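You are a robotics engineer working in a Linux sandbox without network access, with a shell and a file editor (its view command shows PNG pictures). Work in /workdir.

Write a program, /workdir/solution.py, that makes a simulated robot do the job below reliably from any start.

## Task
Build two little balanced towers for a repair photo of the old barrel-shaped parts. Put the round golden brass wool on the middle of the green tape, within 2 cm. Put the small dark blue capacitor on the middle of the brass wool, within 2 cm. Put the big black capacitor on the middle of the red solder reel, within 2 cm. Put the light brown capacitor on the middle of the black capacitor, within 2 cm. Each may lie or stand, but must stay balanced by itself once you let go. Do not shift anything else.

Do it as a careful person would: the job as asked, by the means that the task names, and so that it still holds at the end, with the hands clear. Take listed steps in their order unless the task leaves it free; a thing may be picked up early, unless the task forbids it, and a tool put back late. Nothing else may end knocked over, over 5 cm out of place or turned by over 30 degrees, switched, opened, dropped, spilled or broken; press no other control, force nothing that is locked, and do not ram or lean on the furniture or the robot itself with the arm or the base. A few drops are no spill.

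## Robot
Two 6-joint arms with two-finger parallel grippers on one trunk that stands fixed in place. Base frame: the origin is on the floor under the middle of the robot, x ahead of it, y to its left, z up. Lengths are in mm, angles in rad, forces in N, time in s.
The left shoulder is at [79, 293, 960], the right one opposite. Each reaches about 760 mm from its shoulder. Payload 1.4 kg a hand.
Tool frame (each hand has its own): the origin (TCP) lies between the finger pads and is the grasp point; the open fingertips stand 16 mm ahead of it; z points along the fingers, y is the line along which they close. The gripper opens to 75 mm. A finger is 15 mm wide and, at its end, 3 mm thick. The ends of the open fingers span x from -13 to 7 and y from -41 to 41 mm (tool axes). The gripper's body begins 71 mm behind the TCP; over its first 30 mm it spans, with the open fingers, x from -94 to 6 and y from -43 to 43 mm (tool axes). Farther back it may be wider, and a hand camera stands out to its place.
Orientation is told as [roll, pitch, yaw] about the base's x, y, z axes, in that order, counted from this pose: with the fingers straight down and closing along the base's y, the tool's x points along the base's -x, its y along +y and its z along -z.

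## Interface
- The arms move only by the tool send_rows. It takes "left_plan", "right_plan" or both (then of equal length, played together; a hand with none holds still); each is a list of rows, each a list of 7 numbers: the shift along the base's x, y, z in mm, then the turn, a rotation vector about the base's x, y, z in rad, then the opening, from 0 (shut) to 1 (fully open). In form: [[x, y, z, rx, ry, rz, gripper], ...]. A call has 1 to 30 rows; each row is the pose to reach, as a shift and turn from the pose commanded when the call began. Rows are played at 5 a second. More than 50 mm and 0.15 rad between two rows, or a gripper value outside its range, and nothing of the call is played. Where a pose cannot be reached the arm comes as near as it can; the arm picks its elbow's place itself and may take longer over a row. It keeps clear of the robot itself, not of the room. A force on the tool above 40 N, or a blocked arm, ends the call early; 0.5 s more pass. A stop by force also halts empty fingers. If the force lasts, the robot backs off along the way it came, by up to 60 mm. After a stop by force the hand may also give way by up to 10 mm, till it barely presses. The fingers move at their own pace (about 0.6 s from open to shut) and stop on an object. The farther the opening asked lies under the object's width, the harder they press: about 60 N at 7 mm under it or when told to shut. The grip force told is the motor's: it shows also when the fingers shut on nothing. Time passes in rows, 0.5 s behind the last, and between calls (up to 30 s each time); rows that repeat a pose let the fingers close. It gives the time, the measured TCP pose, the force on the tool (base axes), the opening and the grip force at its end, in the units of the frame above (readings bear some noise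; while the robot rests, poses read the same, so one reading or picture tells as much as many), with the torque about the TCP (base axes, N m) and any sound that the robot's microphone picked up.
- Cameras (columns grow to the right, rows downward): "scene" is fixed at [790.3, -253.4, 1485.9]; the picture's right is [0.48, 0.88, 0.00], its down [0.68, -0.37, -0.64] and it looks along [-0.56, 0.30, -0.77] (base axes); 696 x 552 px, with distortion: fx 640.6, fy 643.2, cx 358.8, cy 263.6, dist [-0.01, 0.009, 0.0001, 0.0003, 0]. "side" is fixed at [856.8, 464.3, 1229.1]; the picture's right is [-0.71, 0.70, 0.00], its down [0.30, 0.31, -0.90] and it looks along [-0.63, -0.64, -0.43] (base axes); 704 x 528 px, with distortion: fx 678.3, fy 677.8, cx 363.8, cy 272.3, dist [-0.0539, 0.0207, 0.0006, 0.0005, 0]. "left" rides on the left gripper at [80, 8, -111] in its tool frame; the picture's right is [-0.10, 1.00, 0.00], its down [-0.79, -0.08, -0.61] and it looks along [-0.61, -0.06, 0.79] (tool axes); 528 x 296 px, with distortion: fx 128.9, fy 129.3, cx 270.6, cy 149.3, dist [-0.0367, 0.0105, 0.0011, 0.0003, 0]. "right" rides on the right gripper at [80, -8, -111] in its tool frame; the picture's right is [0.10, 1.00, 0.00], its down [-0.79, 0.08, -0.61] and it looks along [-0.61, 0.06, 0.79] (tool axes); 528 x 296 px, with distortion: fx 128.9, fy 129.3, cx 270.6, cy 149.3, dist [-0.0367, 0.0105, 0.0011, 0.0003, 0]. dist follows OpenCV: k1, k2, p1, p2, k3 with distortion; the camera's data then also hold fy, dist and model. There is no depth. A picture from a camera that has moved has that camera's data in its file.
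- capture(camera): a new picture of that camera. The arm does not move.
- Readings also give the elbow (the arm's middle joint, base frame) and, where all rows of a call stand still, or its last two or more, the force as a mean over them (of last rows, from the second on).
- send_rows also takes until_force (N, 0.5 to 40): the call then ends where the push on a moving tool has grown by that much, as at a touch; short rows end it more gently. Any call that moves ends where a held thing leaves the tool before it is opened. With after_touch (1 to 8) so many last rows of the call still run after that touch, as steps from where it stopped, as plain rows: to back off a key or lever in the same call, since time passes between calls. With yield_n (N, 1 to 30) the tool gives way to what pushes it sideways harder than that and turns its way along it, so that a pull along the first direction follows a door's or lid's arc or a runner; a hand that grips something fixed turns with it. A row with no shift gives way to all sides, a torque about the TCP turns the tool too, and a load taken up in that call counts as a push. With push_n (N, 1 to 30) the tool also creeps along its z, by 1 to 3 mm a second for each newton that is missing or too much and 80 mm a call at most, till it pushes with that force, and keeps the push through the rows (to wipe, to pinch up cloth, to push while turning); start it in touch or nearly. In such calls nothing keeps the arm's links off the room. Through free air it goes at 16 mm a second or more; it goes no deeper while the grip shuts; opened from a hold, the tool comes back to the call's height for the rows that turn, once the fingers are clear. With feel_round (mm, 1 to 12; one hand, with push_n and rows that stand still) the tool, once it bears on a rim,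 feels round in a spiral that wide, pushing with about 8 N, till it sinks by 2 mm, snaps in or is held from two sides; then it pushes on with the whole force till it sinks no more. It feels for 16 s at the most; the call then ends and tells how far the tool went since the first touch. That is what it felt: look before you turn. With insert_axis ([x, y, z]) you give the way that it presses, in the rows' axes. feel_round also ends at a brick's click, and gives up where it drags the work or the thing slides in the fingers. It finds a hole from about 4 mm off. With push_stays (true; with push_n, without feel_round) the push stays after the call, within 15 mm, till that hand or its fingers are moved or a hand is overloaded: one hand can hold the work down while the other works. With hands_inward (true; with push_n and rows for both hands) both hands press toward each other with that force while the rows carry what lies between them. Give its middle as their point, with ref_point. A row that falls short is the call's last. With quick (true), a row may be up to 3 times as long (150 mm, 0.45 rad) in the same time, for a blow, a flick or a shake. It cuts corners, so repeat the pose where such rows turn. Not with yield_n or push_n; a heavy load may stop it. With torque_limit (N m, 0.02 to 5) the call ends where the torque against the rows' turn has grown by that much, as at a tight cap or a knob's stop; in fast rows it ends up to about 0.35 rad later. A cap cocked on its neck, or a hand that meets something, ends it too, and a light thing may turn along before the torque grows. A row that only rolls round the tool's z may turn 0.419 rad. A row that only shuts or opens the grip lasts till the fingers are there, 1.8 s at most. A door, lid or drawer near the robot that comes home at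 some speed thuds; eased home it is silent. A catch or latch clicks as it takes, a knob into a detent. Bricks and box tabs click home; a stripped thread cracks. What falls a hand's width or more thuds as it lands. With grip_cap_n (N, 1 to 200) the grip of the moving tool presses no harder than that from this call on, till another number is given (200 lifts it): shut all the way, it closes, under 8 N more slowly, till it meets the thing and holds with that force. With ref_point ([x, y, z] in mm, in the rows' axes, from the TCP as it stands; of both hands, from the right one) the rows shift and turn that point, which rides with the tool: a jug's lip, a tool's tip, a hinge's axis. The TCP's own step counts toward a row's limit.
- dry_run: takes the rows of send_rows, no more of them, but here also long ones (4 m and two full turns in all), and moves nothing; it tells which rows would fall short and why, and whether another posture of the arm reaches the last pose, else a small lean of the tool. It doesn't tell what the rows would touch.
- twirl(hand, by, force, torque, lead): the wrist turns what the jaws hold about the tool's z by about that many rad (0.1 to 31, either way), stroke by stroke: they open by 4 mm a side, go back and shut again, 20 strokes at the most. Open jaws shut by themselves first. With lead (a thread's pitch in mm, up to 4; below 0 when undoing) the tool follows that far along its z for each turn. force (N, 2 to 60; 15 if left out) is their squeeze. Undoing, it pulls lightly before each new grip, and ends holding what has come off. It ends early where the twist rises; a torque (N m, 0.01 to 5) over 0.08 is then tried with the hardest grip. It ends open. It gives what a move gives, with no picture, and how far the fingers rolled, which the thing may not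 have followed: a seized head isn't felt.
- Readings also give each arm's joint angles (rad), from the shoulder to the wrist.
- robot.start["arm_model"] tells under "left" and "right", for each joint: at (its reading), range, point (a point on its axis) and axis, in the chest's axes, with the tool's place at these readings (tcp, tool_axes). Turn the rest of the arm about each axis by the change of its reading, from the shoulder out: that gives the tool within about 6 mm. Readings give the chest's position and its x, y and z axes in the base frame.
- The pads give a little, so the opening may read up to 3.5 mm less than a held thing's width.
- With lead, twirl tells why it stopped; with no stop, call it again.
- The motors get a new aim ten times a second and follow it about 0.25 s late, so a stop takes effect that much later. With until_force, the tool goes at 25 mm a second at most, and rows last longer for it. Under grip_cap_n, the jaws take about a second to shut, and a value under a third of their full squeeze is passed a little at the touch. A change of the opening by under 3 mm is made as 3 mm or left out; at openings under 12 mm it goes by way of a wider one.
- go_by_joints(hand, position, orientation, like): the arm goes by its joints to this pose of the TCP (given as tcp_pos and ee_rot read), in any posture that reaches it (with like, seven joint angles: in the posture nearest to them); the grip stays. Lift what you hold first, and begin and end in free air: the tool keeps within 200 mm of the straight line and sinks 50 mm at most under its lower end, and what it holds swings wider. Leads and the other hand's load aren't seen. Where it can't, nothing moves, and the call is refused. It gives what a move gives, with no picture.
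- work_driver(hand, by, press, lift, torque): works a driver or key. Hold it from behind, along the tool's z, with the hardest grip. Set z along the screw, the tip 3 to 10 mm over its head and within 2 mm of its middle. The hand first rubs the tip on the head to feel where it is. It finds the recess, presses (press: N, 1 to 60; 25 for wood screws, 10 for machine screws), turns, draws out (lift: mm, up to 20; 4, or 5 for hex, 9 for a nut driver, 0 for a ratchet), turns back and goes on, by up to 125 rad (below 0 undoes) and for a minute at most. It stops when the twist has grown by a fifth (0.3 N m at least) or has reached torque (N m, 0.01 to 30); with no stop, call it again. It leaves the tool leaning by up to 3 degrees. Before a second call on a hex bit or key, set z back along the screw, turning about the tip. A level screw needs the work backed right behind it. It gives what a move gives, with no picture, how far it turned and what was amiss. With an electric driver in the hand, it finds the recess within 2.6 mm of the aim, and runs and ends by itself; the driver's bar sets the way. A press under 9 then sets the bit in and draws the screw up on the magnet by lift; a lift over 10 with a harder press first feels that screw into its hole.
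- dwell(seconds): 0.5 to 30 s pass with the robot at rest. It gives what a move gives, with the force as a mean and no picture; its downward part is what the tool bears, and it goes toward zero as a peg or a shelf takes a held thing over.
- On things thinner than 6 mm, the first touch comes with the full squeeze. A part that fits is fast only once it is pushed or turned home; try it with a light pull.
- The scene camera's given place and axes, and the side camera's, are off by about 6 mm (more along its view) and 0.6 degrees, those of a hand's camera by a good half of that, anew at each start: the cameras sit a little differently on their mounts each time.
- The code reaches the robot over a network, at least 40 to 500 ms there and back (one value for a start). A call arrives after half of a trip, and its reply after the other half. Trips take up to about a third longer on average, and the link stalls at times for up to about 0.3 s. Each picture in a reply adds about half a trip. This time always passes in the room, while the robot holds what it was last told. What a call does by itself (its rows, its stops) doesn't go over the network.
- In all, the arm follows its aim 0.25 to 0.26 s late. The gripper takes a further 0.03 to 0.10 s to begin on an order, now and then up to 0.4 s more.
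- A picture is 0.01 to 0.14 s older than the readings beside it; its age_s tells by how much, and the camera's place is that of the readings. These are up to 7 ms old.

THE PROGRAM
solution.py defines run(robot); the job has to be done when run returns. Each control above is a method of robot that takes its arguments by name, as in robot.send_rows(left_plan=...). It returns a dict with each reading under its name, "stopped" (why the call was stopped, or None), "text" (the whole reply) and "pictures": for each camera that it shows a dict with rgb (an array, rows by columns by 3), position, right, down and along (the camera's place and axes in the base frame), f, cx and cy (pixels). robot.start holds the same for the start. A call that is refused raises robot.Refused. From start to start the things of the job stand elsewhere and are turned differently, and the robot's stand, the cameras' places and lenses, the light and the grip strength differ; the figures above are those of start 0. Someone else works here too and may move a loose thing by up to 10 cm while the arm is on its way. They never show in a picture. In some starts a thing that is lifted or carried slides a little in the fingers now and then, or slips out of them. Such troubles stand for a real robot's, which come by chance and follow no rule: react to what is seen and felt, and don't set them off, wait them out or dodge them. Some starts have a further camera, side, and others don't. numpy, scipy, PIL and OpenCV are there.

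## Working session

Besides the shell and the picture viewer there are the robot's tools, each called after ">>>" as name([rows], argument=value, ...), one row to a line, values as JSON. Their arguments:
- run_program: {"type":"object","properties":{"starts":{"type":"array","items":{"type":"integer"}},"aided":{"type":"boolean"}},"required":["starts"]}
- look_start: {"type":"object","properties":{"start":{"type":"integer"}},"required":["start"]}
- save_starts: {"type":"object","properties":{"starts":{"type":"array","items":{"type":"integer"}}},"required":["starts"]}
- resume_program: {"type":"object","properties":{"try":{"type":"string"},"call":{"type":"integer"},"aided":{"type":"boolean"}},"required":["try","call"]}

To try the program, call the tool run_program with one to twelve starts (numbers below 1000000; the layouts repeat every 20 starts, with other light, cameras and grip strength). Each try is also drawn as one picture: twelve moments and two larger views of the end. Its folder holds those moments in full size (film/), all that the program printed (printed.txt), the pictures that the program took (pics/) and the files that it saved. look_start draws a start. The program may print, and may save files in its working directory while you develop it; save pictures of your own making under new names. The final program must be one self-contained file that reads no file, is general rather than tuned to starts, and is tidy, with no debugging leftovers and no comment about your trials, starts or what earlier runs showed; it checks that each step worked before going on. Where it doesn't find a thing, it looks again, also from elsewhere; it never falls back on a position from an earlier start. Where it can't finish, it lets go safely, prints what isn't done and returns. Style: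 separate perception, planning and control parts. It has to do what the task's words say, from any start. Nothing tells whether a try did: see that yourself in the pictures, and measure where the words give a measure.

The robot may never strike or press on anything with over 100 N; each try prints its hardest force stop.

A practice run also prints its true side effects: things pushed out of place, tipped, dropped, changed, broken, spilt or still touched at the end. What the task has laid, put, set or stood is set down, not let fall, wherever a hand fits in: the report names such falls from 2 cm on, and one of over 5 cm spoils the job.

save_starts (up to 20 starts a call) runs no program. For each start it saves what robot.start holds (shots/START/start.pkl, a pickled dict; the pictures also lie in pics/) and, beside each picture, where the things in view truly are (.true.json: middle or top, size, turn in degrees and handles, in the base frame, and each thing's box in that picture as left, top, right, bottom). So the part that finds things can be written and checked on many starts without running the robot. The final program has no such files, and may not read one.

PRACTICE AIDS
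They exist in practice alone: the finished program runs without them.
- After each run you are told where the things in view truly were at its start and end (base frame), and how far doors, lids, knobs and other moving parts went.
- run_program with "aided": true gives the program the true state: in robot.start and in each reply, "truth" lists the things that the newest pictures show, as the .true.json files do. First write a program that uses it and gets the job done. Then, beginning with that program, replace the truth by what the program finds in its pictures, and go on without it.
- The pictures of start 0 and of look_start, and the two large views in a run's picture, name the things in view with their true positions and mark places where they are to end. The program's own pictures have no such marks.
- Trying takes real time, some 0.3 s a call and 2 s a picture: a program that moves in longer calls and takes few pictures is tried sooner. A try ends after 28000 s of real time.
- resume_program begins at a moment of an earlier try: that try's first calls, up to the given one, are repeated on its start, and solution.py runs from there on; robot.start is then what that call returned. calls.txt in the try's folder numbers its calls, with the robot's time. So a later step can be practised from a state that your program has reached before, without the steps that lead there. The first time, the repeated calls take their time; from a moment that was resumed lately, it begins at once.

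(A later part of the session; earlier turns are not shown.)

```bash
cd /workdir; cat src/c_find.py src/d_world.py
```

```text
from b_see import *
# ======================================================================================
# Perception: searching for a thing
# ======================================================================================

# Only first guesses: the height of the bench is measured, and the hand cameras look beyond the area.
BENCH = 780.0
WORK_AREA = ((280.0, 680.0), (-375.0, 375.0))
FACET = np.pi / 4
LEVEL_MOVES = np.eye(6)[[0, 1, 5]]
# A thing against the mat, as logarithms: its tint (red and blue over green), the leeway of that and
# how much brighter it is at most. Then how many times steeper than the mat's grain its outline is.
LOOKS = {"tape": ((-0.35, -0.35), 0.5, 2.0, 3.5), "reel": ((0.5, 0.0), 0.7, 2.0, 4.0),
         "wool": ((0.17, -0.42), 0.18, 1.0, 2.5), "brown": ((0.11, -0.25), 0.18, 2.0, 5.5),
         "black": ((0.02, -0.03), 0.13, 0.15, 2.6), "blue": ((-0.02, 0.16), 0.17, 0.25, 2.6)}
ENOUGH = 0.72
Spot = namedtuple("Spot", "x y level reach support")
Find = namedtuple("Find", "quality body support")


def resting(name, x, y, level, yaw=0.0, roll=0.0):
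    kind = KINDS[name]
    return Body(name, Pose(np.array([x, y, level + kind.below]), lying(yaw, roll) if kind.length else np.eye(3)))


def tiles(area, pitch, level):
    xs, ys = (np.linspace(low + pitch / 2, high - pitch / 2, int(np.ceil((high - low) / pitch))) for low, high in area)
    return [Spot(x, y, level, 0.7 * pitch, None) for x in xs for y in ys]


def overlaps(body, others):
    kind = KINDS[body.name]
    for other in others:
        offset, theirs = body.pose.p - other.pose.p, KINDS[other.name]
        if (np.linalg.norm(offset[:2]) < kind.radius + theirs.radius - 4
                and 5 - kind.above - theirs.below < offset[2] < kind.below + theirs.above - 5):
            return True
    return False


def peaks(view, name, spots, others, rolls):
    """Rough places near the spots where the picture is like the thing, the likeliest first."""
    found = []
    turns = list(product(np.arange(10) * np.pi / 10, rolls)) if KINDS[name].length else [(0.0, 0.0)]
    for spot, (yaw, roll) in product(spots, turns):
        body = resting(name, *spot[:3], yaw, roll)
        if not view.shows(body):
            continue
        reach = int(min(spot.reach / view.pixel_size(body.pose.p) + 2, 90))
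        scores = match(view, body, reach, others if spot.support else ())
        for _ in range(3):
            _, score, _, peak = cv2.minMaxLoc(scores)
            cv2.circle(scores, peak, 10, 0, -1)
            pixel = view.project(body.pose.p)[0] + peak - reach
            moved = Body(name, Pose(view.on_level(pixel, body.pose.p[2])[0], body.pose.R))
            column, row = np.clip(pixel, 0, view.size - 1).astype(int)
            if (score > 0.25 and np.abs(moved.pose.p - body.pose.p).max() < spot.reach
                    and not view.hidden[row, column] and not overlaps(moved, others)):
                found.append(Find(score, moved, spot.support))
    return sorted(found, key=lambda find: -find.quality)


def quality(view, body, others):
    """From 0 to 1: has the picture this thing's pattern, size, colour and a closed outline here?"""
    sight_line = body.pose.p - view.pose.p
    moves = np.vstack([LEVEL_MOVES, np.append(sight_line, np.zeros(3))])
    sized = fit(view, body, moves, np.diag([6, 6, 0.3, 0.15]) ** 2, others)
    if sized is None or not view.shows(body):
        return 0.0
    size_error = np.log(np.linalg.norm(sized.pose.p - view.pose.p) / np.linalg.norm(sight_line))
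    margin = int(8 / view.pixel_size(body.pose.p)) + 2
    patch = Patch(view, body, others, margin=margin)
    coverage = patch.coverage(body.pose)
    own = coverage[:, :patch.own]
    inside = patch.soften(own.sum(1), 0.8)[:, 0]
    near = patch.widen(own, margin) & patch.open
    core = near & (inside > 0.8) & (patch.soften(own[:, STRIPE], 0.8)[:, 0] < 0.2)
    around = near & ~patch.widen(own, 2)
    mat = around & ~patch.widen(coverage, 2)
    rim = near & (np.abs(inside - 0.5) < 0.3)
    if min(core.sum(), around.sum(), rim.sum()) < 5:
        return 0.0
    shade, (tint, leeway, brightest, sharpness) = np.log(patch.image + 8), LOOKS[body.name]
    errors = [size_error / 0.09]
    if mat.sum() > 20:
        dim = patch.image.max(1) <= max(235, np.percentile(patch.image[core].max(1), 25))
        red, green, blue = (shade[core & dim] - np.median(shade[mat], 0)).T
        errors += [*(np.median([red - green, blue - green], axis=1) - tint) / leeway,
                   max(np.median(green) - brightest, 0) / 0.25]
    slopes = np.linalg.norm(np.gradient(patch.soften(shade, 0.6).reshape(*patch.shape, 3), axis=(0, 1)), axis=(0, 3))
    outline = np.median(slopes.ravel()[rim]) / (np.median(slopes.ravel()[around]) + 1e-3)
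    score = patch.score(body.pose, near)
    DEBUG.append((score, *(errors + [0] * 3)[:4], outline))
    return score * np.exp(-0.5 * np.sum(np.square(errors))) * min(outline / sharpness, 1)
DEBUG = []


def reversed_body(body):
    return Body(body.name, Pose(body.pose.p, turn(UP, np.pi) @ body.pose.R @ turn(UP, -2 * roll_of(body.pose))))


def search(view, name, spots, others, rolls=(0.0,), allowed=lambda body: True):
    """All that could be the thing near the spots, the likeliest first."""
    tried, found = [], []
    for _, body, support in peaks(view, name, spots, others, rolls):
        if any(np.linalg.norm(body.pose.p - place) < 14 for place in tried) or not allowed(body):
            continue
        tried.append(body.pose.p)
        fits = [fit(view, option, LEVEL_MOVES, np.diag([6, 6, 0.3]) ** 2, others)
                for option in ([body, reversed_body(body)] if KINDS[name].length else [body])]
        if all(fits):
            body = Body(name, min(fits, key=lambda result: result.noise).pose)
            found.append(Find(quality(view, body, others), body, support))
        if len(tried) == 7 or any(find.quality > ENOUGH for find in found):
            break
    return sorted(found, key=lambda find: -find.quality)
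from c_find import *
# ======================================================================================
# Perception: keeping track of hands and things
# ======================================================================================

HAND_ERROR = np.repeat([5.0, 0.05], 3)
HAND_PLAY = np.repeat([0.4, 0.003], 3)
CAMERA_ERROR = np.array([4.0, 4.0, 7.0, 0.008, 0.008, 0.008])
LEAST_SCORE, LEAST_QUALITY = 0.35, 0.25
Sighting = namedtuple("Sighting", "body fit rows noise")


class World:
    """Poses of the bench, cameras, hands and things, with one joint covariance (a Kalman filter).

    The pose of a held thing is kept in the tool frame of the hand that holds it.
    """

    NAMES = ("bench", "scene", "side", *HANDS, *KINDS)

    def __init__(self, start):
        chest = np.array(start["chest position"])
        self.kinematics = {hand: Kinematics(start["arm_model"][hand], chest) for hand in HANDS}
        self.mounts = {hand: nominal_mount(hand) for hand in HANDS}
        self.covariance = np.zeros((6 * len(self.NAMES),) * 2)
        self.poses, self.readings, self.widths = {}, {}, {}
        self.supports, self.doubted = {}, set()
        self.held = self.holder = self.held_lean = self.clutter = None
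        self.reset("bench", Pose(BENCH * UP, np.eye(3)), [0, 0, 8, 0, 0, 0])
        for hand in HANDS:
            self.follow(hand, start)

    def block(self, name):
        first = 6 * self.NAMES.index(name)
        return slice(first, first + 6)

    def reset(self, name, pose, spread, axes=np.eye(3)):
        part, root = self.block(name), block_diag(axes, axes) * spread
        self.poses[name] = pose
        self.covariance[part] = self.covariance[:, part] = 0
        self.covariance[part, part] = root @ root.T

    def loosen(self, name, spread):
        self.covariance[self.block(name), self.block(name)] += np.diag(np.square(spread))

    def surprise(self, rows, innovation, noise):
        return innovation @ np.linalg.solve(rows @ self.covariance @ rows.T + noise, innovation)

    def update(self, rows, innovation, noise):
        total = rows @ self.covariance @ rows.T + noise * max(1.0, self.surprise(rows, innovation, noise) / 8)
        gain = np.linalg.solve(total, rows @ self.covariance).T
        self.covariance -= gain @ total @ gain.T
        for name, change in zip(self.NAMES, (gain @ innovation).reshape(-1, 6)):
            if name in self.poses:
                self.poses[name] = self.poses[name].nudged(change)

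    def follow(self, hand, reply):
        """Move a hand as its readings tell. What was learnt of their error fades with the way gone."""
        axes = Rot.from_euler("xyz", reply[f"{hand}_ee_rot"]).as_matrix() @ FINGERS_DOWN
        reading, part = Pose(np.array(reply[f"{hand}_tcp_pos"], float), axes), self.block(hand)
        if hand in self.readings:
            way, angle = np.linalg.norm(reading.minus(self.readings[hand]).reshape(2, 3), axis=1)
            kept = np.exp(-0.5 * np.repeat([way / 300 + angle / 2, way / 700 + angle / 2.2], 3) ** 2)
            self.poses[hand] = reading.nudged(kept * self.poses[hand].minus(self.readings[hand]))
            self.covariance[part] *= kept[:, None]
            self.covariance[:, part] *= kept
            self.loosen(hand, np.hypot(np.sqrt(1 - kept ** 2) * HAND_ERROR, HAND_PLAY))
        else:
            self.reset(hand, reading, HAND_ERROR)
        self.readings[hand], self.widths[hand] = reading, reply[f"{hand}_gripper_width"]

    # ---- where things are

    def knows(self, name):
        return name in self.supports and name not in self.doubted

    def body(self, name):
        return Body(name, self.poses[self.holder] @ self.poses[name] if name == self.held else self.poses[name])

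    def bodies(self, *left_out):
        return [self.body(name) for name in KINDS if (self.knows(name) or name == self.held) and name not in left_out]

    def tower(self, name):
        """A thing and all that lies under it."""
        return [name, *self.tower(self.supports.get(name))] if name else []

    def level(self, support):
        """Height of a thing's top, or of the bench."""
        return self.poses["bench"].p[2] + sum(KINDS[name].below + KINDS[name].above for name in self.tower(support))

    def rest(self, body, support, spread):
        """Take a body to lie level on a support (None: the bench); a capacitor lies on one of eight flats."""
        name, pose = body
        roll = FACET * np.round(roll_of(pose) / FACET)
        pose = resting(name, *pose.p[:2], self.level(support), yaw_of(pose), roll).pose
        self.reset(name, pose, [spread, spread, 100, 0.008, 0.008, spread / 25])
        self.supports[name] = support
        rows = np.zeros((1, len(self.covariance)))
        rows[0, [self.block(name).start + 2, self.block("bench").start + 2]] = 1, -1
        self.update(rows, np.zeros(1), np.array([[0.3 ** 2]]))

    def take(self, hand, name):
        """The jaws have shut on a thing, which centres and squares it."""
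        tool, pose = self.poses[hand], self.poses[name]
        heading, lean, _ = tool_angles(tool.R)
        askew = wrap(yaw_of(pose) - heading, np.pi / 2) if KINDS[name].length else 0.0
        axes = tool_axes(heading, lean).T @ turn(UP, -askew) @ pose.R
        self.held, self.holder, self.held_lean = name, hand, lean
        self.reset(name, Pose((pose.p - tool.p) @ tool.R * [1, 0, 1], axes), np.zeros(6))
        del self.supports[name]

    def let_go(self, support):
        """The held thing has left the hand. It counts as lying on the support once it is seen there."""
        body, self.held = self.body(self.held), None
        self.rest(body, support, 3.0)
        self.doubted.add(body.name)

    # ---- what pictures tell

    def camera(self, name):
        return self.poses[name] @ self.mounts[name] if name in HANDS else self.poses[name]

    def view(self, camera, picture):
        view = View(camera, picture)
        if camera not in self.poses:
            self.reset(camera, view.pose, CAMERA_ERROR, view.pose.R)
        view.pose = self.camera(camera)
        for hand in HANDS:
            if hand == camera:
                view.hide_gripper(self.poses[hand], self.widths[hand])
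            else:
                view.hidden |= view.arm_mask(self.kinematics[hand], self.poses[hand], self.widths[hand])
        return view

    def sight(self, view, name):
        """Fit a thing in a picture, within the doubt about it and about the camera."""
        body, kind, others = self.body(name), KINDS[name], self.bodies(name)
        rows = np.zeros((6, len(self.covariance)))
        rows[:, self.block(name)], rows[:, self.block(view.camera)] = np.eye(6), -np.eye(6)
        rows[:3, self.block(view.camera)][:, 3:] = np.cross(np.eye(3), body.pose.p - self.poses[view.camera].p)
        distance, pixel = np.linalg.norm(body.pose.p - view.pose.p), view.pixel_size(body.pose.p)
        along = (body.pose.p - view.pose.p) / distance
        across = np.cross(view.pose.R[:, 1], along)
        across /= np.linalg.norm(across)
        moves = block_diag([across, np.cross(along, across), along], body.pose.R.T)[:6 if kind.length else 5]
        rows = moves @ rows
        floor = np.array([0.18 * pixel] * 2 + [0.012 * distance] + [0.025] * 3)[:len(moves)]
        prior = rows @ self.covariance @ rows.T + np.diag(floor ** 2)
        # Shadows falsify a thing's apparent size and turn more than its place.
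        floor *= kind.roughness * np.repeat([1, 2.5], [2, len(moves) - 2])
        to_pixels = (view.project(body.pose.p + moves[:2, :3]) - view.project(body.pose.p)).T
        spread = to_pixels @ prior[:2, :2] @ to_pixels.T
        reach, start = int(min(3.2 * np.sqrt(np.linalg.eigvalsh(spread)[1]), 60)), None
        if reach > 3:
            shifts = np.mgrid[-reach:reach + 1, -reach:reach + 1].reshape(2, -1)[::-1].T
            scores = match(view, body, reach, others).ravel() - 0.015 * (shifts @ np.linalg.inv(spread) * shifts).sum(1)
            start = prior[:, :2] @ np.linalg.solve(to_pixels @ prior[:2, :2], shifts[scores.argmax()])
        result = fit(view, body, moves, prior, others, start)
        if result is None:
            return None
        sighting = Sighting(Body(name, result.pose), result, rows, result.covariance + np.diag(floor ** 2))
        surprise = self.surprise(rows, result.amounts, sighting.noise)
        TRACE(self, view, name, result, surprise)
        return sighting if result.score > LEAST_SCORE and surprise < 30 else None

    def second_thoughts(self, view, name, first):
        """Allow that a thing was shifted, rolled or taken the wrong way round; gives the best sighting."""
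        before, pose = (dict(self.poses), self.covariance.copy()), self.poses[name]
        options = [(first, before, 0.8)] if first else []
        turns = [turn(UP, FACET * count) for count in (0, -1, 1)] + [turn([1, 0, 0], np.pi)]
        for change in turns[:4 if KINDS[name].length else 1]:
            self.poses, self.covariance = dict(before[0]), before[1].copy()
            self.rest(Body(name, Pose(pose.p, pose.R @ change)), self.supports[name], 6.0)
            sighting = self.sight(view, name)
            if sighting and sighting.fit.score > LEAST_SCORE + 0.2:
                options.append((sighting, (self.poses, self.covariance), 0.9 if change is turns[0] else 1.0))
        best, (self.poses, self.covariance) = None, before
        if options:
            misfits = compare(view, [option[0].body for option in options], self.bodies(name))
            best, (self.poses, self.covariance), _ = options[np.argmin(misfits * [option[2] for option in options])]
        return best

    def observe(self, view, wanted=(), thorough=()):
        """Take in a picture. Gives the things seen; a wanted one that should show and does not is doubted."""
        seen = set()
        for name in KINDS:
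            if name not in self.supports:
                continue
            view.pose, body = self.camera(view.camera), self.body(name)
            if (view.pixel_size(body.pose.p) > KINDS[name].radius / 3.5
                    or share_in_sight(view, body, self.bodies(name)) < 0.35):
                continue
            sighting = self.sight(view, name)
            if name in thorough or (name in wanted and not sighting):
                sighting = self.second_thoughts(view, name, sighting)
            if sighting:
                self.update(sighting.rows, sighting.fit.amounts, sighting.noise)
                self.doubted.discard(name)
                seen.add(name)
            elif name in wanted:
                self.doubted.add(name)
        view.pose = self.camera(view.camera)
        return seen

    def recover(self, view, name):
        """Search a picture for a thing whose place is not known."""
        others, last = self.bodies(name), self.poses.get(name)
        spots = tiles(WORK_AREA, 50 if view.camera in HANDS else 125, self.level(None))
        spots = [spot for spot in spots if view.pixel_size(np.array(spot[:3])) < KINDS[name].radius / 4]
        spots += [Spot(*other.pose.p[:2], self.level(other.name), KINDS[other.name].radius, other.name)
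                  for other in others if other.name != self.held and name not in self.tower(other.name)
                  and KINDS[other.name].radius > KINDS[name].radius and last]
        finds = search(view, name, spots, others, FACET * np.array([0, -1, 1] if last else [0]), self.uncluttered)
        ways = np.array([np.linalg.norm(find.body.pose.p - last.p) if last else 0.0 for find in finds])
        leads = [find.quality for find in finds] - np.interp(ways, [110, 300], [LEAST_QUALITY, 0.65])
        if not np.any(leads > 0):
            return False
        best = finds[leads.argmax()]
        self.rest(best.body, best.support, 30.0)
        sighting = self.sight(view, name)
        if sighting:
            self.update(sighting.rows, sighting.fit.amounts, sighting.noise)
            self.doubted.discard(name)
        else:
            self.doubted.add(name)
        view.pose = self.camera(view.camera)
        return self.knows(name)

    def map_clutter(self, view):
        """Note what else stands out from the mat in a fixed camera's picture."""
        mat = cv2.medianBlur(view.rgb.astype(np.uint8), 61)
        odd = np.log((cv2.GaussianBlur(view.rgb, (0, 0), 1) + 8) / (mat + 8.0)).max(2) > 0.45
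        for body in self.bodies():
            low, high = np.maximum(np.array(view.box(body)) + [[-3], [4]], 0).astype(int)
            odd[low[1]:high[1], low[0]:high[0]] = False
        self.clutter = view, odd & (view.hidden == 0)

    def uncluttered(self, body, margin=0.0):
        if self.clutter is None:
            return True
        view, odd = self.clutter
        pose, grow = self.poses[view.camera], margin / view.pixel_size(body.pose.p)
        view.pose = pose
        low, high = np.maximum(np.array(view.box(body)) + [[-grow], [grow + 1]], 0).astype(int)
        window = odd[low[1]:high[1], low[0]:high[0]]
        return window.sum() * view.pixel_size(body.pose.p) ** 2 < 60
def TRACE(*a): pass
```

```bash
cd /workdir; cat src/e_plan.py
```

```text
from d_world import *
# ======================================================================================
# Planning: which hand, which grasp, which way
# ======================================================================================

LEANS = np.radians(np.arange(-20, 41, 5))
HEADINGS = np.arange(36) * np.pi / 18
HOVER, SAFE_GAP, RELAY_COST = 60.0, 20.0, 3.0
TIP_CORNERS, PAD_MIDDLE = np.array([(6.0, 0.0, 16.0), (-10.0, 0.0, 16.0)]), -1.0
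BEAM_FRONT, BEAM_TOP = 175.0, 870.0
# Where a thing is to go: onto a support or a place on the bench, at one of some headings with their costs.
Target = namedtuple("Target", "support place headings costs")
Plan = namedtuple("Plan", "cost hand lean heading target")


def grasp(name, centre, heading, lean):
    """Tool poses that hold a thing at this place, with the fingertips just above its foot."""
    kind, axes = KINDS[name], tool_axes(heading, lean)
    height = (1.5 if kind.length else 6.0) + np.max(-axes[..., 2, :] @ TIP_CORNERS.T, -1) - kind.below
    along = (height + PAD_MIDDLE * axes[..., 2, 0]) / -axes[..., 2, 2]
    return Pose(centre - PAD_MIDDLE * axes[..., 0] - along[..., None] * axes[..., 2], axes)


def opening_for(name):
    return 2 * KINDS[name].radius + (18 if KINDS[name].length else 25)


def barrier(value, least, ample):
    return np.where(value < least, np.inf, 3 * np.clip((ample - value) / (ample - least), 0, None) ** 2)


class Planner:
    def __init__(self, world):
        self.world = world
        self.footprint = cv2.convexHull(np.float32([body.pose.p[:2] for body in world.bodies()] or [(0, 0)]))

    def clearance(self, centres, radii, left_out):
        """Least gap between some balls (last axis) and the things or the robot's beam."""
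        gaps = [np.hypot(np.maximum(centres[..., 0] - BEAM_FRONT, 0), np.maximum(centres[..., 2] - BEAM_TOP, 0))]
        for name, pose in self.world.bodies(*left_out):
            kind, offset = KINDS[name], centres - pose.p
            half = max(kind.length / 2 - 4, 0)
            offset -= np.clip(offset @ pose.R[:, 2], -half, half)[..., None] * pose.R[:, 2]
            gaps.append(np.hypot(np.maximum(np.linalg.norm(offset[..., :2], axis=-1) - kind.radius, 0),
                                 np.maximum(offset[..., 2] - kind.above, 0)))
        return (np.min(gaps, 0) - radii).min(-1)

    def strain(self, hand, tool, width, left_out):
        """Cost of tool poses and of hovering behind them: reach, joint ranges and room."""
        arm, cost = self.world.kinematics[hand], 0.0
        for pose in (tool, tool.backed(HOVER / 2), tool.backed(HOVER)):
            angles, spare = arm.solve(pose)
            room = np.minimum(angles - arm.limits[:, 0], arm.limits[:, 1] - angles).min(-1)
            gap = self.clearance(hull(pose, width), HULL[:, 4], left_out)
            cost = np.maximum(cost, barrier(spare, 8, 45) + barrier(room, 0.1, 0.3) + barrier(gap, -1, 15))
        return cost

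    def table(self, hand, name, centre, support, headings, leans):
        """Cost of holding a thing at a place, for each lean (rows) and heading."""
        lean, heading = (grid.ravel() for grid in np.meshgrid(leans, headings, indexing="ij"))
        cost = self.strain(hand, grasp(name, centre, heading, lean), opening_for(name), [name, support])
        # The arm moves finest sideways, and a thing on a barrel has least room sideways.
        askew = np.sin(heading - self.world.kinematics[hand].azimuth(centre)) ** 2
        cost += ((lean - 0.26) / 0.5) ** 2 + askew * (2.0 if support and KINDS[support].length else 0.3)
        return cost.reshape(len(leans), -1)

    def picks(self, hand, name):
        pose = self.world.poses[name]
        headings = yaw_of(pose) + np.array([0, np.pi]) if KINDS[name].length else HEADINGS
        return headings, self.table(hand, name, pose.p, self.world.supports[name], headings, LEANS)

    def destination(self, name, target):
        """Where a thing's centre is to end, and the heading from which the target's headings count."""
        place, heading = target.place, 0.0
        if target.support:
            pose = self.world.poses[target.support]
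            place, heading = pose.p[:2], yaw_of(pose) if KINDS[target.support].length else 0.0
        return np.append(place, self.world.level(target.support) + KINDS[name].below), heading

    def places(self, hand, name, target, leans=LEANS):
        centre, heading = self.destination(name, target)
        return self.table(hand, name, centre, target.support, heading + target.headings, leans) + target.costs

    def target_on(self, name, support):
        """A capacitor goes along a capacitor; so one that is to bear another is turned to suit that one."""
        if KINDS[support].length:
            turns = np.radians([0, 180]) + np.radians([[0], [-15], [15], [-35], [35], [90]])
            return Target(support, None, turns.ravel(), 10 * np.abs(np.sin(turns.ravel())))
        target = Target(support, None, HEADINGS, np.zeros(len(HEADINGS)))
        rider = next((upper for upper, lower in STEPS if lower == name), None)
        if not (KINDS[name].length and self.world.knows(rider)):
            return target
        centre = self.destination(name, target)[0] + (KINDS[name].above + KINDS[rider].below) * UP
        costs = np.min([self.table(hand, rider, centre, name, HEADINGS, LEANS)
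                        + np.minimum(self.picks(hand, rider)[1].min(1, keepdims=True), RELAY_COST)
                        for hand in HANDS], (0, 1))
        return target._replace(costs=np.minimum(np.minimum(costs, np.roll(costs, len(HEADINGS) // 2)), 12))

    def free_places(self, name):
        """Bare places between where the things first lay, so surely on the bench; the roomiest first."""
        scored = []
        for spot in tiles(WORK_AREA, 25, self.world.level(None)):
            body = resting(name, *spot[:3])
            inside = cv2.pointPolygonTest(self.footprint, spot[:2], True)
            room = float(self.clearance(body.pose.p[None], KINDS[name].radius, [name]))
            if inside > 5 and room > 25 and self.world.uncluttered(body, 30):
                scored.append((min(room, 70) + min(inside, 40), body.pose.p[:2]))
        places = []
        for _, place in sorted(scored, key=lambda item: -item[0]):
            if all(np.linalg.norm(place - other) > 45 for other in places):
                places.append(place)
        return places[:6]

    def direct(self, name, target):
        """The cheapest way to bring a thing to a target in one grasp, so at one lean."""
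        plans = []
        for hand in HANDS:
            headings, picks = self.picks(hand, name)
            costs = picks.min(1) + self.places(hand, name, target).min(1)
            row = costs.argmin()
            plans.append(Plan(costs[row], hand, LEANS[row], headings[picks[row].argmin()], target))
        return min(plans, key=lambda plan: plan.cost)

    def plan(self, name, support):
        """The next grasp toward laying a thing on a support (None: aside), perhaps by way of the bench."""
        plans, target = [], self.target_on(name, support) if support else None
        if target:
            plans.append(self.direct(name, target))
            if plans[0].cost < RELAY_COST + target.costs.min():
                return plans[0]
            finals = [self.places(hand, name, target).min(1, keepdims=True) for hand in HANDS]
        for place in self.free_places(name):
            stop = Target(None, place, HEADINGS, np.zeros(len(HEADINGS)))
            if target:
                costs = np.min([self.places(hand, name, stop) + final for hand, final in zip(HANDS, finals)], (0, 1))
                costs = np.minimum(costs, np.roll(costs, len(HEADINGS) // 2) if KINDS[name].length else costs.min())
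                stop = stop._replace(costs=costs + RELAY_COST)
            plans.append(self.direct(name, stop))
        return min((plan for plan in plans if np.isfinite(plan.cost)), key=lambda plan: plan.cost, default=None)

    def release(self, target, heading, lean):
        """The tool pose at which the held thing rests on a target."""
        centre, zero = self.destination(self.world.held, target)
        axes = tool_axes(zero + heading, lean)
        return Pose(centre - axes @ self.world.poses[self.world.held].p, axes)

    def landing(self, target):
        """Cost, heading and lean for setting the held thing down: as level as can be."""
        world = self.world
        tilts = np.radians([0, -5, 5, -10, 10, -20, 20, -35, 35])
        leans = np.clip(world.held_lean + tilts, LEANS[0], LEANS[-1] + 0.05)
        costs = self.places(world.holder, world.held, target, leans)
        costs += ((leans - world.held_lean)[:, None] / 0.07) ** 2
        row, column = np.unravel_index(costs.argmin(), costs.shape)
        return costs[row, column], target.headings[column], leans[row]

    def refuge(self):
        """The handiest place on the bench for the held thing."""
        here = self.world.body(self.world.held).pose.p[:2]
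        targets = [Target(None, place, HEADINGS, np.linalg.norm(place - here) / 60)
                   for place in self.free_places(self.world.held)]
        return min(targets, key=lambda target: self.landing(target)[0], default=None)

    def route(self, hand, goal, width):
        """Legs of poses that swing round the arm's base to a goal, no higher than is needed to pass clear."""
        world, arm = self.world, self.world.kinematics[hand]

        def coordinates(pose):
            azimuth, (heading, lean, bank) = arm.azimuth(pose.p), tool_angles(pose.R)
            return [azimuth, np.linalg.norm((pose.p - arm.base)[:2]), pose.p[2], wrap(heading - azimuth), lean, bank]

        def between(first, last):
            azimuth, radius, z, heading, lean, bank = np.linspace(first, last, 120).T
            places = np.column_stack([radius * np.cos(azimuth), radius * np.sin(azimuth), z - arm.base[2]])
            return Pose(arm.base + places, tool_axes(azimuth + heading, lean, bank))

        ends = np.array([coordinates(world.poses[hand]), coordinates(goal)])
        for floor in ends[:, 2].min() + np.arange(0, 150, 12):
            raised = ends.copy()
            raised[:, 2] = np.maximum(raised[:, 2], floor)
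            path = between(*raised)
            gaps = self.clearance(hull(path, width), HULL[:, 4], [world.held])
            if world.held and world.holder == hand:
                load = path.p + path.R @ world.poses[world.held].p
                gaps = np.minimum(gaps, self.clearance(load[:, None], KINDS[world.held].radius + 3, [world.held]))
            needed = [gaps[end] - 1 + 0.3 * np.linalg.norm(path.p - path.p[end], axis=1) for end in (0, -1)]
            if np.all(gaps >= np.minimum(np.minimum(*needed), SAFE_GAP)):
                break
        stops = [ends[0], *raised, ends[1]]
        return [between(first, last) for first, last in zip(stops, stops[1:]) if np.any(first != last)]

    def parks(self, hand, view):
        """Poses beside the bench for an arm, those first that hide least from a fixed camera."""
        arm, outward = self.world.kinematics[hand], 1 if hand == "left" else -1
        points = [spot[:3] for spot in tiles(WORK_AREA, 40, self.world.level(None))]
        pixels = np.clip(view.project(points), 0, view.size - 1).astype(int)
        weights = np.array([1.0 if cv2.pointPolygonTest(self.footprint, point[:2], True) > -40 else 0.1
                            for point in points])
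        scored = []
        for azimuth, cost in ((0.6, 0.0), (0.3, 0.1), (0.0, 0.2), (0.95, 0.3)):
            place = arm.base + turn(UP, outward * azimuth) @ [255, 0, self.world.level(None) + 220 - arm.base[2]]
            pose = Pose(place, tool_axes(outward * azimuth, 0.0))
            hidden = view.arm_mask(arm, pose, OPEN_WIDTH)[pixels[:, 1], pixels[:, 0]] > 0
            scored.append((cost + weights @ hidden, pose))
        return [pose for _, pose in sorted(scored, key=lambda item: item[0])]

    def lookouts(self, names):
        """Hands and poses from which to look over the bench, those near the things' last places first."""
        last = [self.world.poses[name].p for name in names if name in self.world.poses] or [np.zeros(3)]
        found = []
        for (hand, side), x, y in product((("left", 1), ("right", -1)), (400, 530), (70, 240)):
            place = np.array([x, side * y, self.world.level(None) + 115])
            pose = Pose(place, tool_axes(self.world.kinematics[hand].azimuth(place), 0.15 if x < 500 else 0.45))
            found.append((np.linalg.norm(last - place, axis=1).min(), hand, pose))
        return [item[1:] for item in sorted(found, key=lambda item: item[0])]
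```

```bash
cd /workdir; cat src/f_act.py; cat hooks.py
```

```text
from e_plan import *
# ======================================================================================
# Control: moving one arm
# ======================================================================================

GRIP_FORCE, TOUCH_FORCE = 20.0, 2.0
ROW_TURN, ROWS_A_CALL = 0.1, 20
# How far friction lets each joint trail its command.
SLACK = np.array([0.0035, 0.012, 0.0085, 0.006, 0.006, 0.005])


class Setback(Exception):
    """Something did not go as planned; the job is to look again and plan anew."""


class Arm:
    """Moves a hand by shifts from where it is estimated to be."""

    def __init__(self, robot, world, hand):
        self.robot, self.world, self.hand = robot, world, hand
        self.opening, self.commanded = OPEN_WIDTH, world.readings[hand]
        self.support_force, self.sinking_force = 0.0, 1.5

    @property
    def pose(self):
        return self.world.poses[self.hand]

    @property
    def load(self):
        return self.world.held if self.world.holder == self.hand else None

    def grips(self, name):
        return abs(self.world.widths[self.hand] + 0.5 - 2 * KINDS[name].radius) < 1.5 + 0.2 * KINDS[name].radius

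    def send(self, changes, **options):
        """Play rows; true if nothing stopped them."""
        rows = [[*map(float, change), self.opening / OPEN_WIDTH] for change in changes]
        try:
            reply = self.robot.send_rows(**{f"{self.hand}_plan": rows}, **options)
        except self.robot.Refused as refusal:
            raise Setback(f"a move was refused ({refusal})") from None
        self.world.follow(self.hand, reply)
        self.commanded = self.world.readings[self.hand] if reply["stopped"] else self.commanded.nudged(changes[-1])
        self.support_force = reply[f"{self.hand}_wrist_force"][2]
        if changes[-1][2] < -8 and self.push < TOUCH_FORCE:
            self.sinking_force += 0.3 * self.push
        if self.load and self.opening == 0 and self.world.widths[self.hand] < 1.4 * KINDS[self.load].radius:
            title = KINDS[self.load].title
            self.world.let_go(None)
            raise Setback(f"the {title} slipped out of the fingers")
        return not reply["stopped"]

    def take_up(self, change):
        """What to add to a change of pose so that each joint's slack is taken up the way it is to turn."""
        reading = self.world.readings[self.hand]
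        slopes = self.world.kinematics[self.hand].slopes(reading)
        way, lag = np.clip(slopes @ change / 0.003, -1, 1), slopes @ self.commanded.minus(reading)
        extra = np.linalg.lstsq(slopes, way * np.clip(SLACK - np.sign(way) * lag, 0, 3 * SLACK), rcond=1e-6)[0]
        return extra / max(1.0, np.linalg.norm(extra[:3]) / 25, np.linalg.norm(extra[3:]) / ROW_TURN)

    def shift(self, change, rest=0):
        """A short straight move; rows of rest after it give a steadier force reading."""
        count = min(int(max(np.linalg.norm(change[:3]) / 10, np.linalg.norm(change[3:]) / ROW_TURN)) + 1, ROWS_A_CALL)
        self.send(self.take_up(change) + np.outer(np.minimum(np.arange(count + rest + 1) / count, 1), change))

    def rise(self, height):
        self.shift(np.append(height * UP, np.zeros(3)))

    def follow(self, path):
        """Go along a dense path of poses."""
        pace, poses = 20.0 if self.load else 35.0, [Pose(*pose) for pose in zip(*path)]
        steps = [np.linalg.norm(b.minus(a).reshape(2, 3), axis=1) / (pace, ROW_TURN) for a, b in zip(poses, poses[1:])]
        progress = np.append(0, np.cumsum(np.max(steps, 1)))
        marks = np.linspace(0, progress[-1], int(np.ceil(progress[-1] + 1e-6)) + 1)
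        poses = [poses[index] for index in np.searchsorted(progress, marks)]
        for first in range(0, len(poses) - 1, ROWS_A_CALL):
            if not self.send([pose.minus(poses[first]) for pose in poses[first + 1:first + ROWS_A_CALL + 1]]):
                raise Setback(f"the {self.hand} arm was stopped on its way")

    def off(self, goal):
        """How far a goal is: ahead, sideways and up, and by how much it is turned."""
        error = goal.minus(self.pose)
        return np.append(error[:3] @ turn(UP, tool_angles(goal.R)[0]), np.linalg.norm(error[3:]))

    @property
    def push(self):
        """How hard something bears the tool, beyond what the joints' friction makes of sinking."""
        return self.support_force - self.sinking_force

    def settle(self, goal, tolerance, tries=6):
        """Close in on a goal from above; the joints stick, so it may take several steps."""
        for _ in range(tries):
            error, off = goal.minus(self.pose), self.off(goal)
            if 0 < off[2] < 4 or (off[2] < 0 and self.push > TOUCH_FORCE):
                off[2] = 0
            if np.all(np.abs(off) <= tolerance):
                break
            error[:3] = turn(UP, tool_angles(goal.R)[0]) @ (off * (np.abs(off) > 0.5 * np.array(tolerance)))[:3]
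            error[3:] *= off[3] > 0.7 * tolerance[3]
            self.shift(error)

    def lower(self, goal, beyond=6.0):
        """Come down in small steps till something bears the tool lightly (true) or it is that far beyond a goal."""
        for _ in range(16):
            _, sideways, up, _ = self.off(goal)
            if self.push > (TOUCH_FORCE if up > -4 else 1.5 * TOUCH_FORCE):
                return True
            if up > beyond:
                break
            across = goal.R[:, 1] * sideways * (abs(sideways) > 0.6 and up < -2.5)
            self.shift(np.append(across + min(-2.0, 0.35 * up) * UP, np.zeros(3)), rest=2)
        return False

    def set_fingers(self, opening):
        self.opening = float(min(opening, OPEN_WIDTH))
        self.send(np.zeros((3, 6)), grip_cap_n=GRIP_FORCE)


# ======================================================================================
# Control: the job
# ======================================================================================

TRIES_A_STEP, NEAR_MIDDLE = 7, 14.0
ROUGH, CLOSE, FINE = (4.0, 3.0, 4.0, 0.05), (2.5, 1.5, 2.0, 0.035), (2.5, 0.8, 2.0, 0.035)


class Job:
    def __init__(self, robot):
        self.robot, self.world = robot, World(robot.start)
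        self.arms = {hand: Arm(robot, self.world, hand) for hand in HANDS}
        self.fixed_cameras = [camera for camera in ("scene", "side") if camera in robot.start["pictures"]]
        self.planner = self.parks = None
        self.unsettled, self.faint = set(), {}

    def begin(self):
        """Find the things in the first pictures, put the arms aside and measure how the hand cameras sit."""
        world, pictures = self.world, self.robot.start["pictures"]
        scene = world.view("scene", pictures["scene"])
        for name in KINDS:
            world.recover(scene, name)
        world.map_clutter(scene)
        self.planner = Planner(world)
        self.parks = {hand: self.planner.parks(hand, scene) for hand in HANDS}
        for hand in HANDS:
            shots = [(View(hand, pictures[hand]), world.widths[hand])]
            self.travel(hand, self.parks[hand][0])
            world.mounts[hand] = fit_mount(hand, shots + [(self.capture(hand), world.widths[hand])])

    def capture(self, camera):
        return self.world.view(camera, self.robot.capture(camera=camera)["pictures"][camera])

    def travel(self, hand, goal):
        arm = self.arms[hand]
        if np.any(np.abs(arm.off(goal)) > (15, 15, 15, 0.15)):
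            for leg in self.planner.route(hand, goal, max(arm.opening, self.world.widths[hand])):
                arm.follow(leg)

    # ---- looking

    def look(self, camera, wanted=(), thorough=()):
        """Take a picture in, and search it for wanted things that are not where they were."""
        world, view = self.world, self.capture(camera)
        seen = world.observe(view, wanted, thorough)
        return seen | {name for name in KINDS if name in wanted and not world.knows(name) and world.recover(view, name)}

    def outlooks(self, missing):
        """Cameras to look with, the arms having been put in place for each."""
        for choice in range(2):
            for hand in HANDS:
                self.travel(hand, self.parks[hand][choice])
            yield from self.fixed_cameras
        for hand, pose in self.planner.lookouts(missing):
            other = HANDS[1 - HANDS.index(hand)]
            self.travel(other, self.parks[other][0])
            self.travel(hand, pose)
            yield hand

    def survey(self):
        """Check where each thing is; look from elsewhere for those that do not show."""
        missing = set(KINDS)
        for camera in self.outlooks(missing):
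            missing -= self.look(camera, missing, self.unsettled & missing)
            missing |= {name for name in KINDS if not self.world.knows(name)}
            if not missing:
                break
        self.unsettled.clear()
        for hand in HANDS:
            self.travel(hand, self.parks[hand][0])

    def confirm(self, hand, name, thorough=False):
        """See that a thing is there. One that shows only to the fixed cameras is taken on their word."""
        world = self.world
        place = world.poses[name].p
        if name in self.faint and np.linalg.norm(self.faint[name] - place) < 8:
            self.look(hand)
        elif not any(name in self.look(camera, [name], [name] * thorough) for camera in [hand, *self.fixed_cameras]):
            self.faint[name] = place
            raise Setback(f"the {KINDS[name].title} does not show where it was")
        return np.linalg.norm(world.poses[name].p - place) < 15

    # ---- handling

    def pick(self, name, plan):
        world, arm = self.world, self.arms[plan.hand]

        def goal():
            pose = world.poses[name]
            askew = wrap(yaw_of(pose) - plan.heading, np.pi) if KINDS[name].length else 0.0
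            return grasp(name, pose.p, plan.heading + askew, plan.lean)

        arm.opening = opening_for(name)
        self.travel(plan.hand, goal().backed(HOVER))
        if not self.confirm(plan.hand, name, thorough=True) or arm.off(goal())[3] > 0.45:
            raise Setback(f"the {KINDS[name].title} has been moved")
        for distance in (38, 20):
            arm.settle(goal().backed(distance), ROUGH if distance > 30 else CLOSE)
            self.look(plan.hand)
        arm.settle(goal().shifted(9 * UP), CLOSE)
        arm.lower(goal(), 6 if KINDS[name].length else -1.5)
        TRACE2(self, arm, goal)
        if np.any(np.abs(arm.off(goal())) > (8, 5, 8, 0.1)):
            raise Setback(f"the fingers do not get round the {KINDS[name].title}")
        arm.set_fingers(0)
        self.unsettled.add(name)
        if not arm.grips(name):
            arm.set_fingers(opening_for(name))
            raise Setback(f"the fingers missed the {KINDS[name].title}")
        world.take(plan.hand, name)
        self.faint.pop(name, None)
        TRACE3(self, arm)
        arm.rise(30)

    def bring(self, target):
        """Carry the held thing to just above a target, following the target if it is moved."""
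        hand = self.world.holder
        for _ in range(4):
            cost, heading, lean = self.planner.landing(target)
            if not np.isfinite(cost):
                break
            self.travel(hand, self.planner.release(target, heading, lean).backed(36))
            if not target.support:
                self.look(hand)
            if not target.support or self.confirm(hand, self.world.tower(target.support)[-1]):
                return heading, lean
        raise Setback(f"the {KINDS[self.world.held].title} cannot be brought to its place")

    def put(self, target):
        world, arm, name = self.world, self.arms[self.world.holder], self.world.held
        narrow = bool(target.support and KINDS[target.support].length)

        def goal(gap=0.0):
            return self.planner.release(target, heading, lean).shifted(gap * UP)

        for attempt in range(4):
            heading, lean = self.bring(target)
            for gap in (20, 11):
                arm.settle(goal(gap), CLOSE)
                self.look(arm.hand)
            arm.settle(goal(10), FINE if narrow else CLOSE)
            bears = arm.lower(goal())
            self.look(arm.hand)
            if bears and np.all(np.abs(arm.off(goal())[:3]) < (8, 2.0 + 0.3 * attempt if narrow else 7, 12)):
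                break
            arm.rise(25)
        else:
            raise Setback(f"the {KINDS[name].title} does not come to rest in its place")
        arm.set_fingers(opening_for(name))
        world.let_go(target.support)
        arm.rise(38)
        world.observe(self.capture(arm.hand), [name], [name])

    def clear_up(self):
        """After a setback: set down what is held, and get the hands up."""
        for _ in range(3):
            try:
                for arm in self.arms.values():
                    if arm.pose.p[2] < self.world.level(None) + 90:
                        arm.rise(30 if arm.load else 45)
                    if arm.load:
                        self.put(self.planner.refuge())
                return
            except Setback as setback:
                print(f"Setback: {setback}.")

    def stands(self, name, support):
        world = self.world
        return (world.knows(name) and world.knows(support) and world.supports[name] == support
                and np.linalg.norm((world.poses[name].p - world.poses[support].p)[:2]) < NEAR_MIDDLE)

    def work_on(self, name, support):
        """One grasp toward a step: first of anything that lies in its way, else of the thing itself."""
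        world = self.world
        for other in KINDS:
            if other != name and world.knows(other) and world.supports[other] in (name, support):
                name, support = other, None
        plan = self.planner.plan(name, support)
        if plan is None:
            raise Setback(f"no grasp brings the {KINDS[name].title} to its place")
        self.pick(name, plan)
        self.put(plan.target)

    def next_step(self, tries):
        for name, support in STEPS:
            ready = all(self.stands(*step) for step in STEPS if step[0] == support)
            if (ready and not self.stands(name, support) and tries[name] < TRIES_A_STEP
                    and self.world.knows(name) and self.world.knows(support)):
                return name, support
        return None

    def carry_out(self):
        tries = dict.fromkeys(KINDS, 0)
        for _ in range(TRIES_A_STEP * len(STEPS)):
            try:
                self.survey()
                step = self.next_step(tries)
                if step is None:
                    return
                tries[step[0]] += 1
                self.work_on(*step)
            except Setback as setback:
                print(f"Setback: {setback}.")
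                self.clear_up()

    def report(self):
        for name, support in STEPS:
            state = "Done" if self.stands(name, support) else "NOT DONE"
            print(f"{state}: the {KINDS[name].title} on the middle of the {KINDS[support].title}.")


def run(robot):
    job = Job(robot)
    job.begin()
    job.carry_out()
    job.report()

# ---- development hooks ----
import pickle, time, traceback
np.set_printoptions(precision=1, suppress=True, linewidth=220)
SH={'tape':'insulating tape','reel':'reel of solder wire','wool':'brass wool','black':'big black capacitor','blue':'dark blue capacitor','brown':'bulged brown capacitor'}
LOG=[]; TRUTH={}; VERB=[]
def V(*a): VERB.append(' '.join(str(x) for x in a))
def P(*a): V(*a); print(*a)
def tc(n):
    t=TRUTH.get(SH[n])
    if not t: return None
    c=np.array(t['centre'],float); y=np.radians(t['yaw']); o={'reel':(-10.5,-7.5),'black':(2,0),'blue':(1.7,0)}.get(n,(0,0))
    return c+turn(UP,y)@[*o,{'tape':.5,'wool':-2.3}.get(n,0)]
class Spy:
    def __init__(s,r):
        s.r=r; s.start=r.start; s.Refused=r.Refused; s.n=0; s.note('start',{},r.start)
    def note(s,k,kw,r):
        for t in r.get('truth') or []: TRUTH[t['name']]=t
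        q={a:b for a,b in r.items() if a!='text'}
        if q.get('pictures'): q['pictures']={c:{a:b for a,b in p.items() if a!='rgb'} for c,p in q['pictures'].items()}
        LOG.append((k,kw,q)); return r
    def capture(s,**kw):
        s.n+=1; V('#%d capture'%s.n,kw['camera']); return s.note('capture',kw,s.r.capture(**kw))
    def send_rows(s,**kw):
        s.n+=1; r=s.note('send_rows',kw,s.r.send_rows(**kw)); h='left' if 'left_plan' in kw else 'right'; rows=kw[h+'_plan']
        V('#%d'%s.n,h[0],len(rows),np.array(rows[-1][:3]),np.degrees(rows[-1][3:6]),'->',np.array(r[h+'_tcp_pos']),'F',r[h+'_wrist_force'],'w',r[h+'_gripper_width'],(r['stopped'] or '')[:60]); return r
def TRACE(w,view,name,res,surprise):
    V('      %-5s sc %.2f sur %4.1f nz %4.1f'%(name,res.score,surprise,res.noise),res.amounts[:3],np.degrees(res.amounts[3:]),'sd',np.sqrt(np.diag(res.covariance))[:3])
def spy(cls,name,before=None,after=None):
    f=getattr(cls,name)
    def g(s,*a,**k):
        if before: before(s,*a,**k)
        r=f(s,*a,**k)
        if after: after(s,r,*a,**k)
        return r
    setattr(cls,name,g)
def rel(w,n,s):
    if tc(n) is None or not s or tc(s) is None: return ''
    h=tool_angles(w.poses[w.holder].R)[0]; R=turn(UP,h); up=KINDS[n].below+KINDS[s].above
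    return 'est %s true %s tilt %s'%((w.body(n).pose.p-w.poses[s].p)@R-up*UP,(tc(n)-tc(s))@R-up*UP,TRUTH[SH[n]]['tilt'])
CUR={}; EV=[]; DEPTH=[0]
def record(name):
    f=getattr(World,name)
    def g(w,*a,**k):
        if not DEPTH[0]:
            b=[(x.camera if isinstance(x,View) else None if isinstance(x,dict) else list(x) if isinstance(x,set) else x) for x in a]
            EV.append((name,b,len(LOG)-1,{h:tuple(m) for h,m in w.mounts.items()} if name=='view' else None))
        DEPTH[0]+=1
        try: return f(w,*a,**k)
        finally: DEPTH[0]-=1
    setattr(World,name,g)
for _n in 'follow take let_go view observe recover map_clutter'.split(): record(_n)
def TRACE3(job,arm): job.capture(arm.hand)
def TRACE2(job,arm,goal): V('   grasp off',arm.off(goal())[:3],'push %.1f'%arm.push)
spy(Planner,'plan',after=lambda s,r,n,sup:V('PLAN',n,sup,r and (r.hand,'cost %.1f lean %.0f head %.0f'%(r.cost,np.degrees(r.lean),np.degrees(wrap(r.heading))),r.target.support or r.target.place),'call',len(LOG)))
spy(Job,'put',before=lambda s,t:CUR.update(n=s.world.held,s=t.support),after=lambda s,r,t:(V('   laid',CUR['n'],rel(s.world,CUR['n'],CUR['s']),'roll %.0f'%np.degrees(roll_of(s.world.poses[CUR['n']])),'known',s.world.knows(CUR['n'])),CUR.clear()))
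def looked(s,r,cam,*a):
    w=s.world; V('   seen',sorted(r),*(['err',w.poses[cam].minus(w.readings[cam])*[1,1,1,57,57,57]] if cam in HANDS else []),*(['held',w.poses[w.held].p] if w.held else []),rel(w,CUR['n'],CUR['s']) if CUR and w.held else '')
spy(Job,'look',after=lambda s,r,*a,**k:looked(s,r,*a))
spy(World,'let_go',before=lambda w,sup:(V if sup else P)('   let go',w.held,rel(w,w.held,sup),'held',w.poses[w.held].p,'call',len(LOG)))
spy(World,'recover',after=lambda w,r,v,n:(V if len(LOG)==1 and r else P)('   recover',n,v.camera,r,*([w.poses[n].p,w.supports[n],'roll %.0f'%np.degrees(roll_of(w.poses[n])),'true',tc(n)] if r else [])))
def _sh(s,r,change,**k):
    d=s.world.readings[s.hand].minus(s._b); V('      asked',change[:3],'miss',(d-change)[:3]@turn(UP,tool_angles(s.pose.R)[0]),'deg',np.degrees(d-change)[3:],'push %.1f'%s.push)
spy(Arm,'shift',before=lambda s,*a,**k:setattr(s,'_b',s.world.readings[s.hand]),after=_sh)
spy(Job,'survey',after=lambda s,r:V('SURVEY',{n:(str(s.world.poses[n].p-tc(n)) if tc(n) is not None else '') for n in KINDS if s.world.knows(n)},'bench %.1f'%s.world.level(None)))
_search=search
def search(*a,**k):
    r=_search(*a,**k); V('   search',a[1],[(round(float(f.quality),2),str(f.body.pose.p),f.support) for f in r[:4]]); return r
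_run=run
_print=print
def print(*a,**k):
    if a and str(a[0]).startswith(('Setback','NOT DONE')): V(*a)
    if not (a and str(a[0]).startswith('Done')): _print(*a,**k)
def run(robot):
    t0=time.process_time()
    try: _run(Spy(robot))
    except Exception: traceback.print_exc(file=__import__('sys').stdout)
    V('cpu %.0f'%(time.process_time()-t0))
    if not globals().get('REPLAY'): pickle.dump((LOG,EV),open('log.pkl','wb'))
    open(globals().get('REPLAY') or 'verb.txt','w').write('\n'.join(VERB))
```

```bash
cd /workdir; ls runs; ls runs/013*; cat summ.sh; cat starts.txt | head -30
```

```text
002_start0
003_start0
004_start13
004_start6
007_start1
008_start1
009_start1
010_start1
011_start1
011_start2
011_start3
012_start0
012_start2
012_start4
012_start5
012_start6
012_start7
012_start8
012_start9
013_start10
013_start11
013_start12
013_start13
runs/013_start10:
calls.txt
film
film.png
log.pkl
pics
printed.txt
solution.py
verb.txt

runs/013_start11:
calls.txt
film
film.png
log.pkl
pics
printed.txt
solution.py
verb.txt

runs/013_start12:
calls.txt
film
film.png
log.pkl
pics
printed.txt
solution.py
verb.txt

runs/013_start13:
calls.txt
film
film.png
log.pkl
pics
printed.txt
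solution.py
verb.txt
#!/bin/bash
for d in runs/$1_*; do echo "== $d"; grep -E "^(PLAN|Setback|NOT DONE|cpu|   let go|   laid|   recover)" $d/verb.txt | grep -v "${2:-XXXX}" | tail -n +7 | cut -c1-150; done
== 0 ['scene', 'right', 'left', 'side'] [349.5, 185.2, 965.3] [316.1, -108.2, 965.5] [0.1, -0.2, 959.9] [0.005, -0.003, 0.0] [-0.005, -0.005, 0.005]
    scene [ 790.3 -253.4 1485.9] [-0.56  0.3  -0.77] 640.6 (552, 696, 3)
    side [ 856.8  464.3 1229.1] [-0.63 -0.64 -0.43] 678.3 (528, 704, 3)
    left 128.9 (296, 528, 3) [-0.04  0.01  0.    0.    0.  ]
       brass wool [407.0, -119.0, 794.0] [48.0, 46.0, 29.0] -109.0 0 [780.0, 809.0]
       insulating tape [498.0, -146.0, 789.0] [62.0, 62.0, 19.0] 173.0 0 [780.0, 799.0]
       dark blue capacitor [461.0, 140.0, 788.0] [28.0, 16.0, 16.0] 165.0 0 [780.0, 796.0]
       big black capacitor [396.0, 77.0, 791.0] [37.0, 22.0, 22.0] 25.0 0 [780.0, 802.0]
       reel of solder wire [510.0, -25.0, 794.0] [76.0, 70.0, 28.0] 8.0 0 [780.0, 808.0]
       bulged brown capacitor [514.0, 119.0, 789.0] [34.0, 18.0, 18.0] 108.0 0 [780.0, 798.0]
      others [('pliers', [647.0, 261.0]), ('green penlight cell', [640.0, 80.0]), ('white penlight cell', [648.0, 18.0]), ('green timing board', [680.0, -160.0]), ('cement resistor', [650.0, -270.0]), ('flux brush', [735.0, 250.0]), ('cross screwdriver', [725.0, 35.0])]
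== 1 ['scene', 'right', 'left', 'side'] [303.1, 137.3, 1014.0] [261.9, -463.8, 963.1] [0.1, -0.0, 959.9] [-0.009, 0.0, -0.002] [-0.01, 0.003, -0.002]
    scene [ 484.2 -634.9 1541.9] [-0.18  0.69 -0.7 ] 749.1 (552, 696, 3)
    side [ 796.4  445.4 1160.4] [-0.65 -0.67 -0.35] 678.3 (528, 704, 3)
    left 128.9 (296, 528, 3) [-0.04  0.01  0.    0.    0.  ]
       brass wool [512.0, -114.0, 794.0] [48.0, 46.0, 29.0] -55.0 0 [780.0, 809.0]
       insulating tape [478.0, 3.0, 789.0] [62.0, 62.0, 19.0] 26.0 0 [780.0, 799.0]
       dark blue capacitor [315.0, -26.0, 788.0] [28.0, 16.0, 16.0] -61.0 0 [780.0, 796.0]
       big black capacitor [326.0, 73.0, 791.0] [37.0, 22.0, 22.0] 178.0 0 [780.0, 802.0]
       reel of solder wire [418.0, 121.0, 794.0] [76.0, 70.0, 28.0] 56.0 0 [780.0, 808.0]
       bulged brown capacitor [334.0, -127.0, 789.0] [34.0, 18.0, 18.0] 95.0 0 [780.0, 798.0]
      others [('pliers', [597.0, 211.0]), ('green penlight cell', [590.0, 30.0]), ('cement resistor', [600.0, -320.0]), ('white penlight cell', [598.0, -32.0]), ('soldering iron cord', [663.0, -471.0]), ('test socket switch', [320.0, -800.0]), ('flux brush', [685.0, 200.0]), ('spare cord plug', [475.0, -804.0])]
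== 2 ['scene', 'right', 'left', 'side'] [304.3, 133.8, 1005.5] [276.8, -444.8, 963.3] [0.1, 0.1, 960.1] [-0.009, 0.0, -0.003] [-0.007, 0.005, -0.002]
    scene [ 822.8 -356.7 1616.5] [-0.44  0.37 -0.82] 708.0 (552, 696, 3)
    side [ 734.7  590.6 1217.3] [-0.41 -0.8  -0.43] 617.6 (528, 704, 3)
    left 128.9 (296, 528, 3) [-0.04  0.01  0.    0.    0.  ]
       brass wool [446.0, -199.0, 794.0] [48.0, 46.0, 29.0] -176.0 0 [780.0, 809.0]
       insulating tape [560.0, -183.0, 789.0] [62.0, 62.0, 19.0] -94.0 0 [780.0, 799.0]
       dark blue capacitor [540.0, 80.0, 788.0] [28.0, 16.0, 16.0] 51.0 0 [780.0, 796.0]
       big black capacitor [512.0, 147.0, 791.0] [37.0, 22.0, 22.0] 12.0 0 [780.0, 802.0]
```

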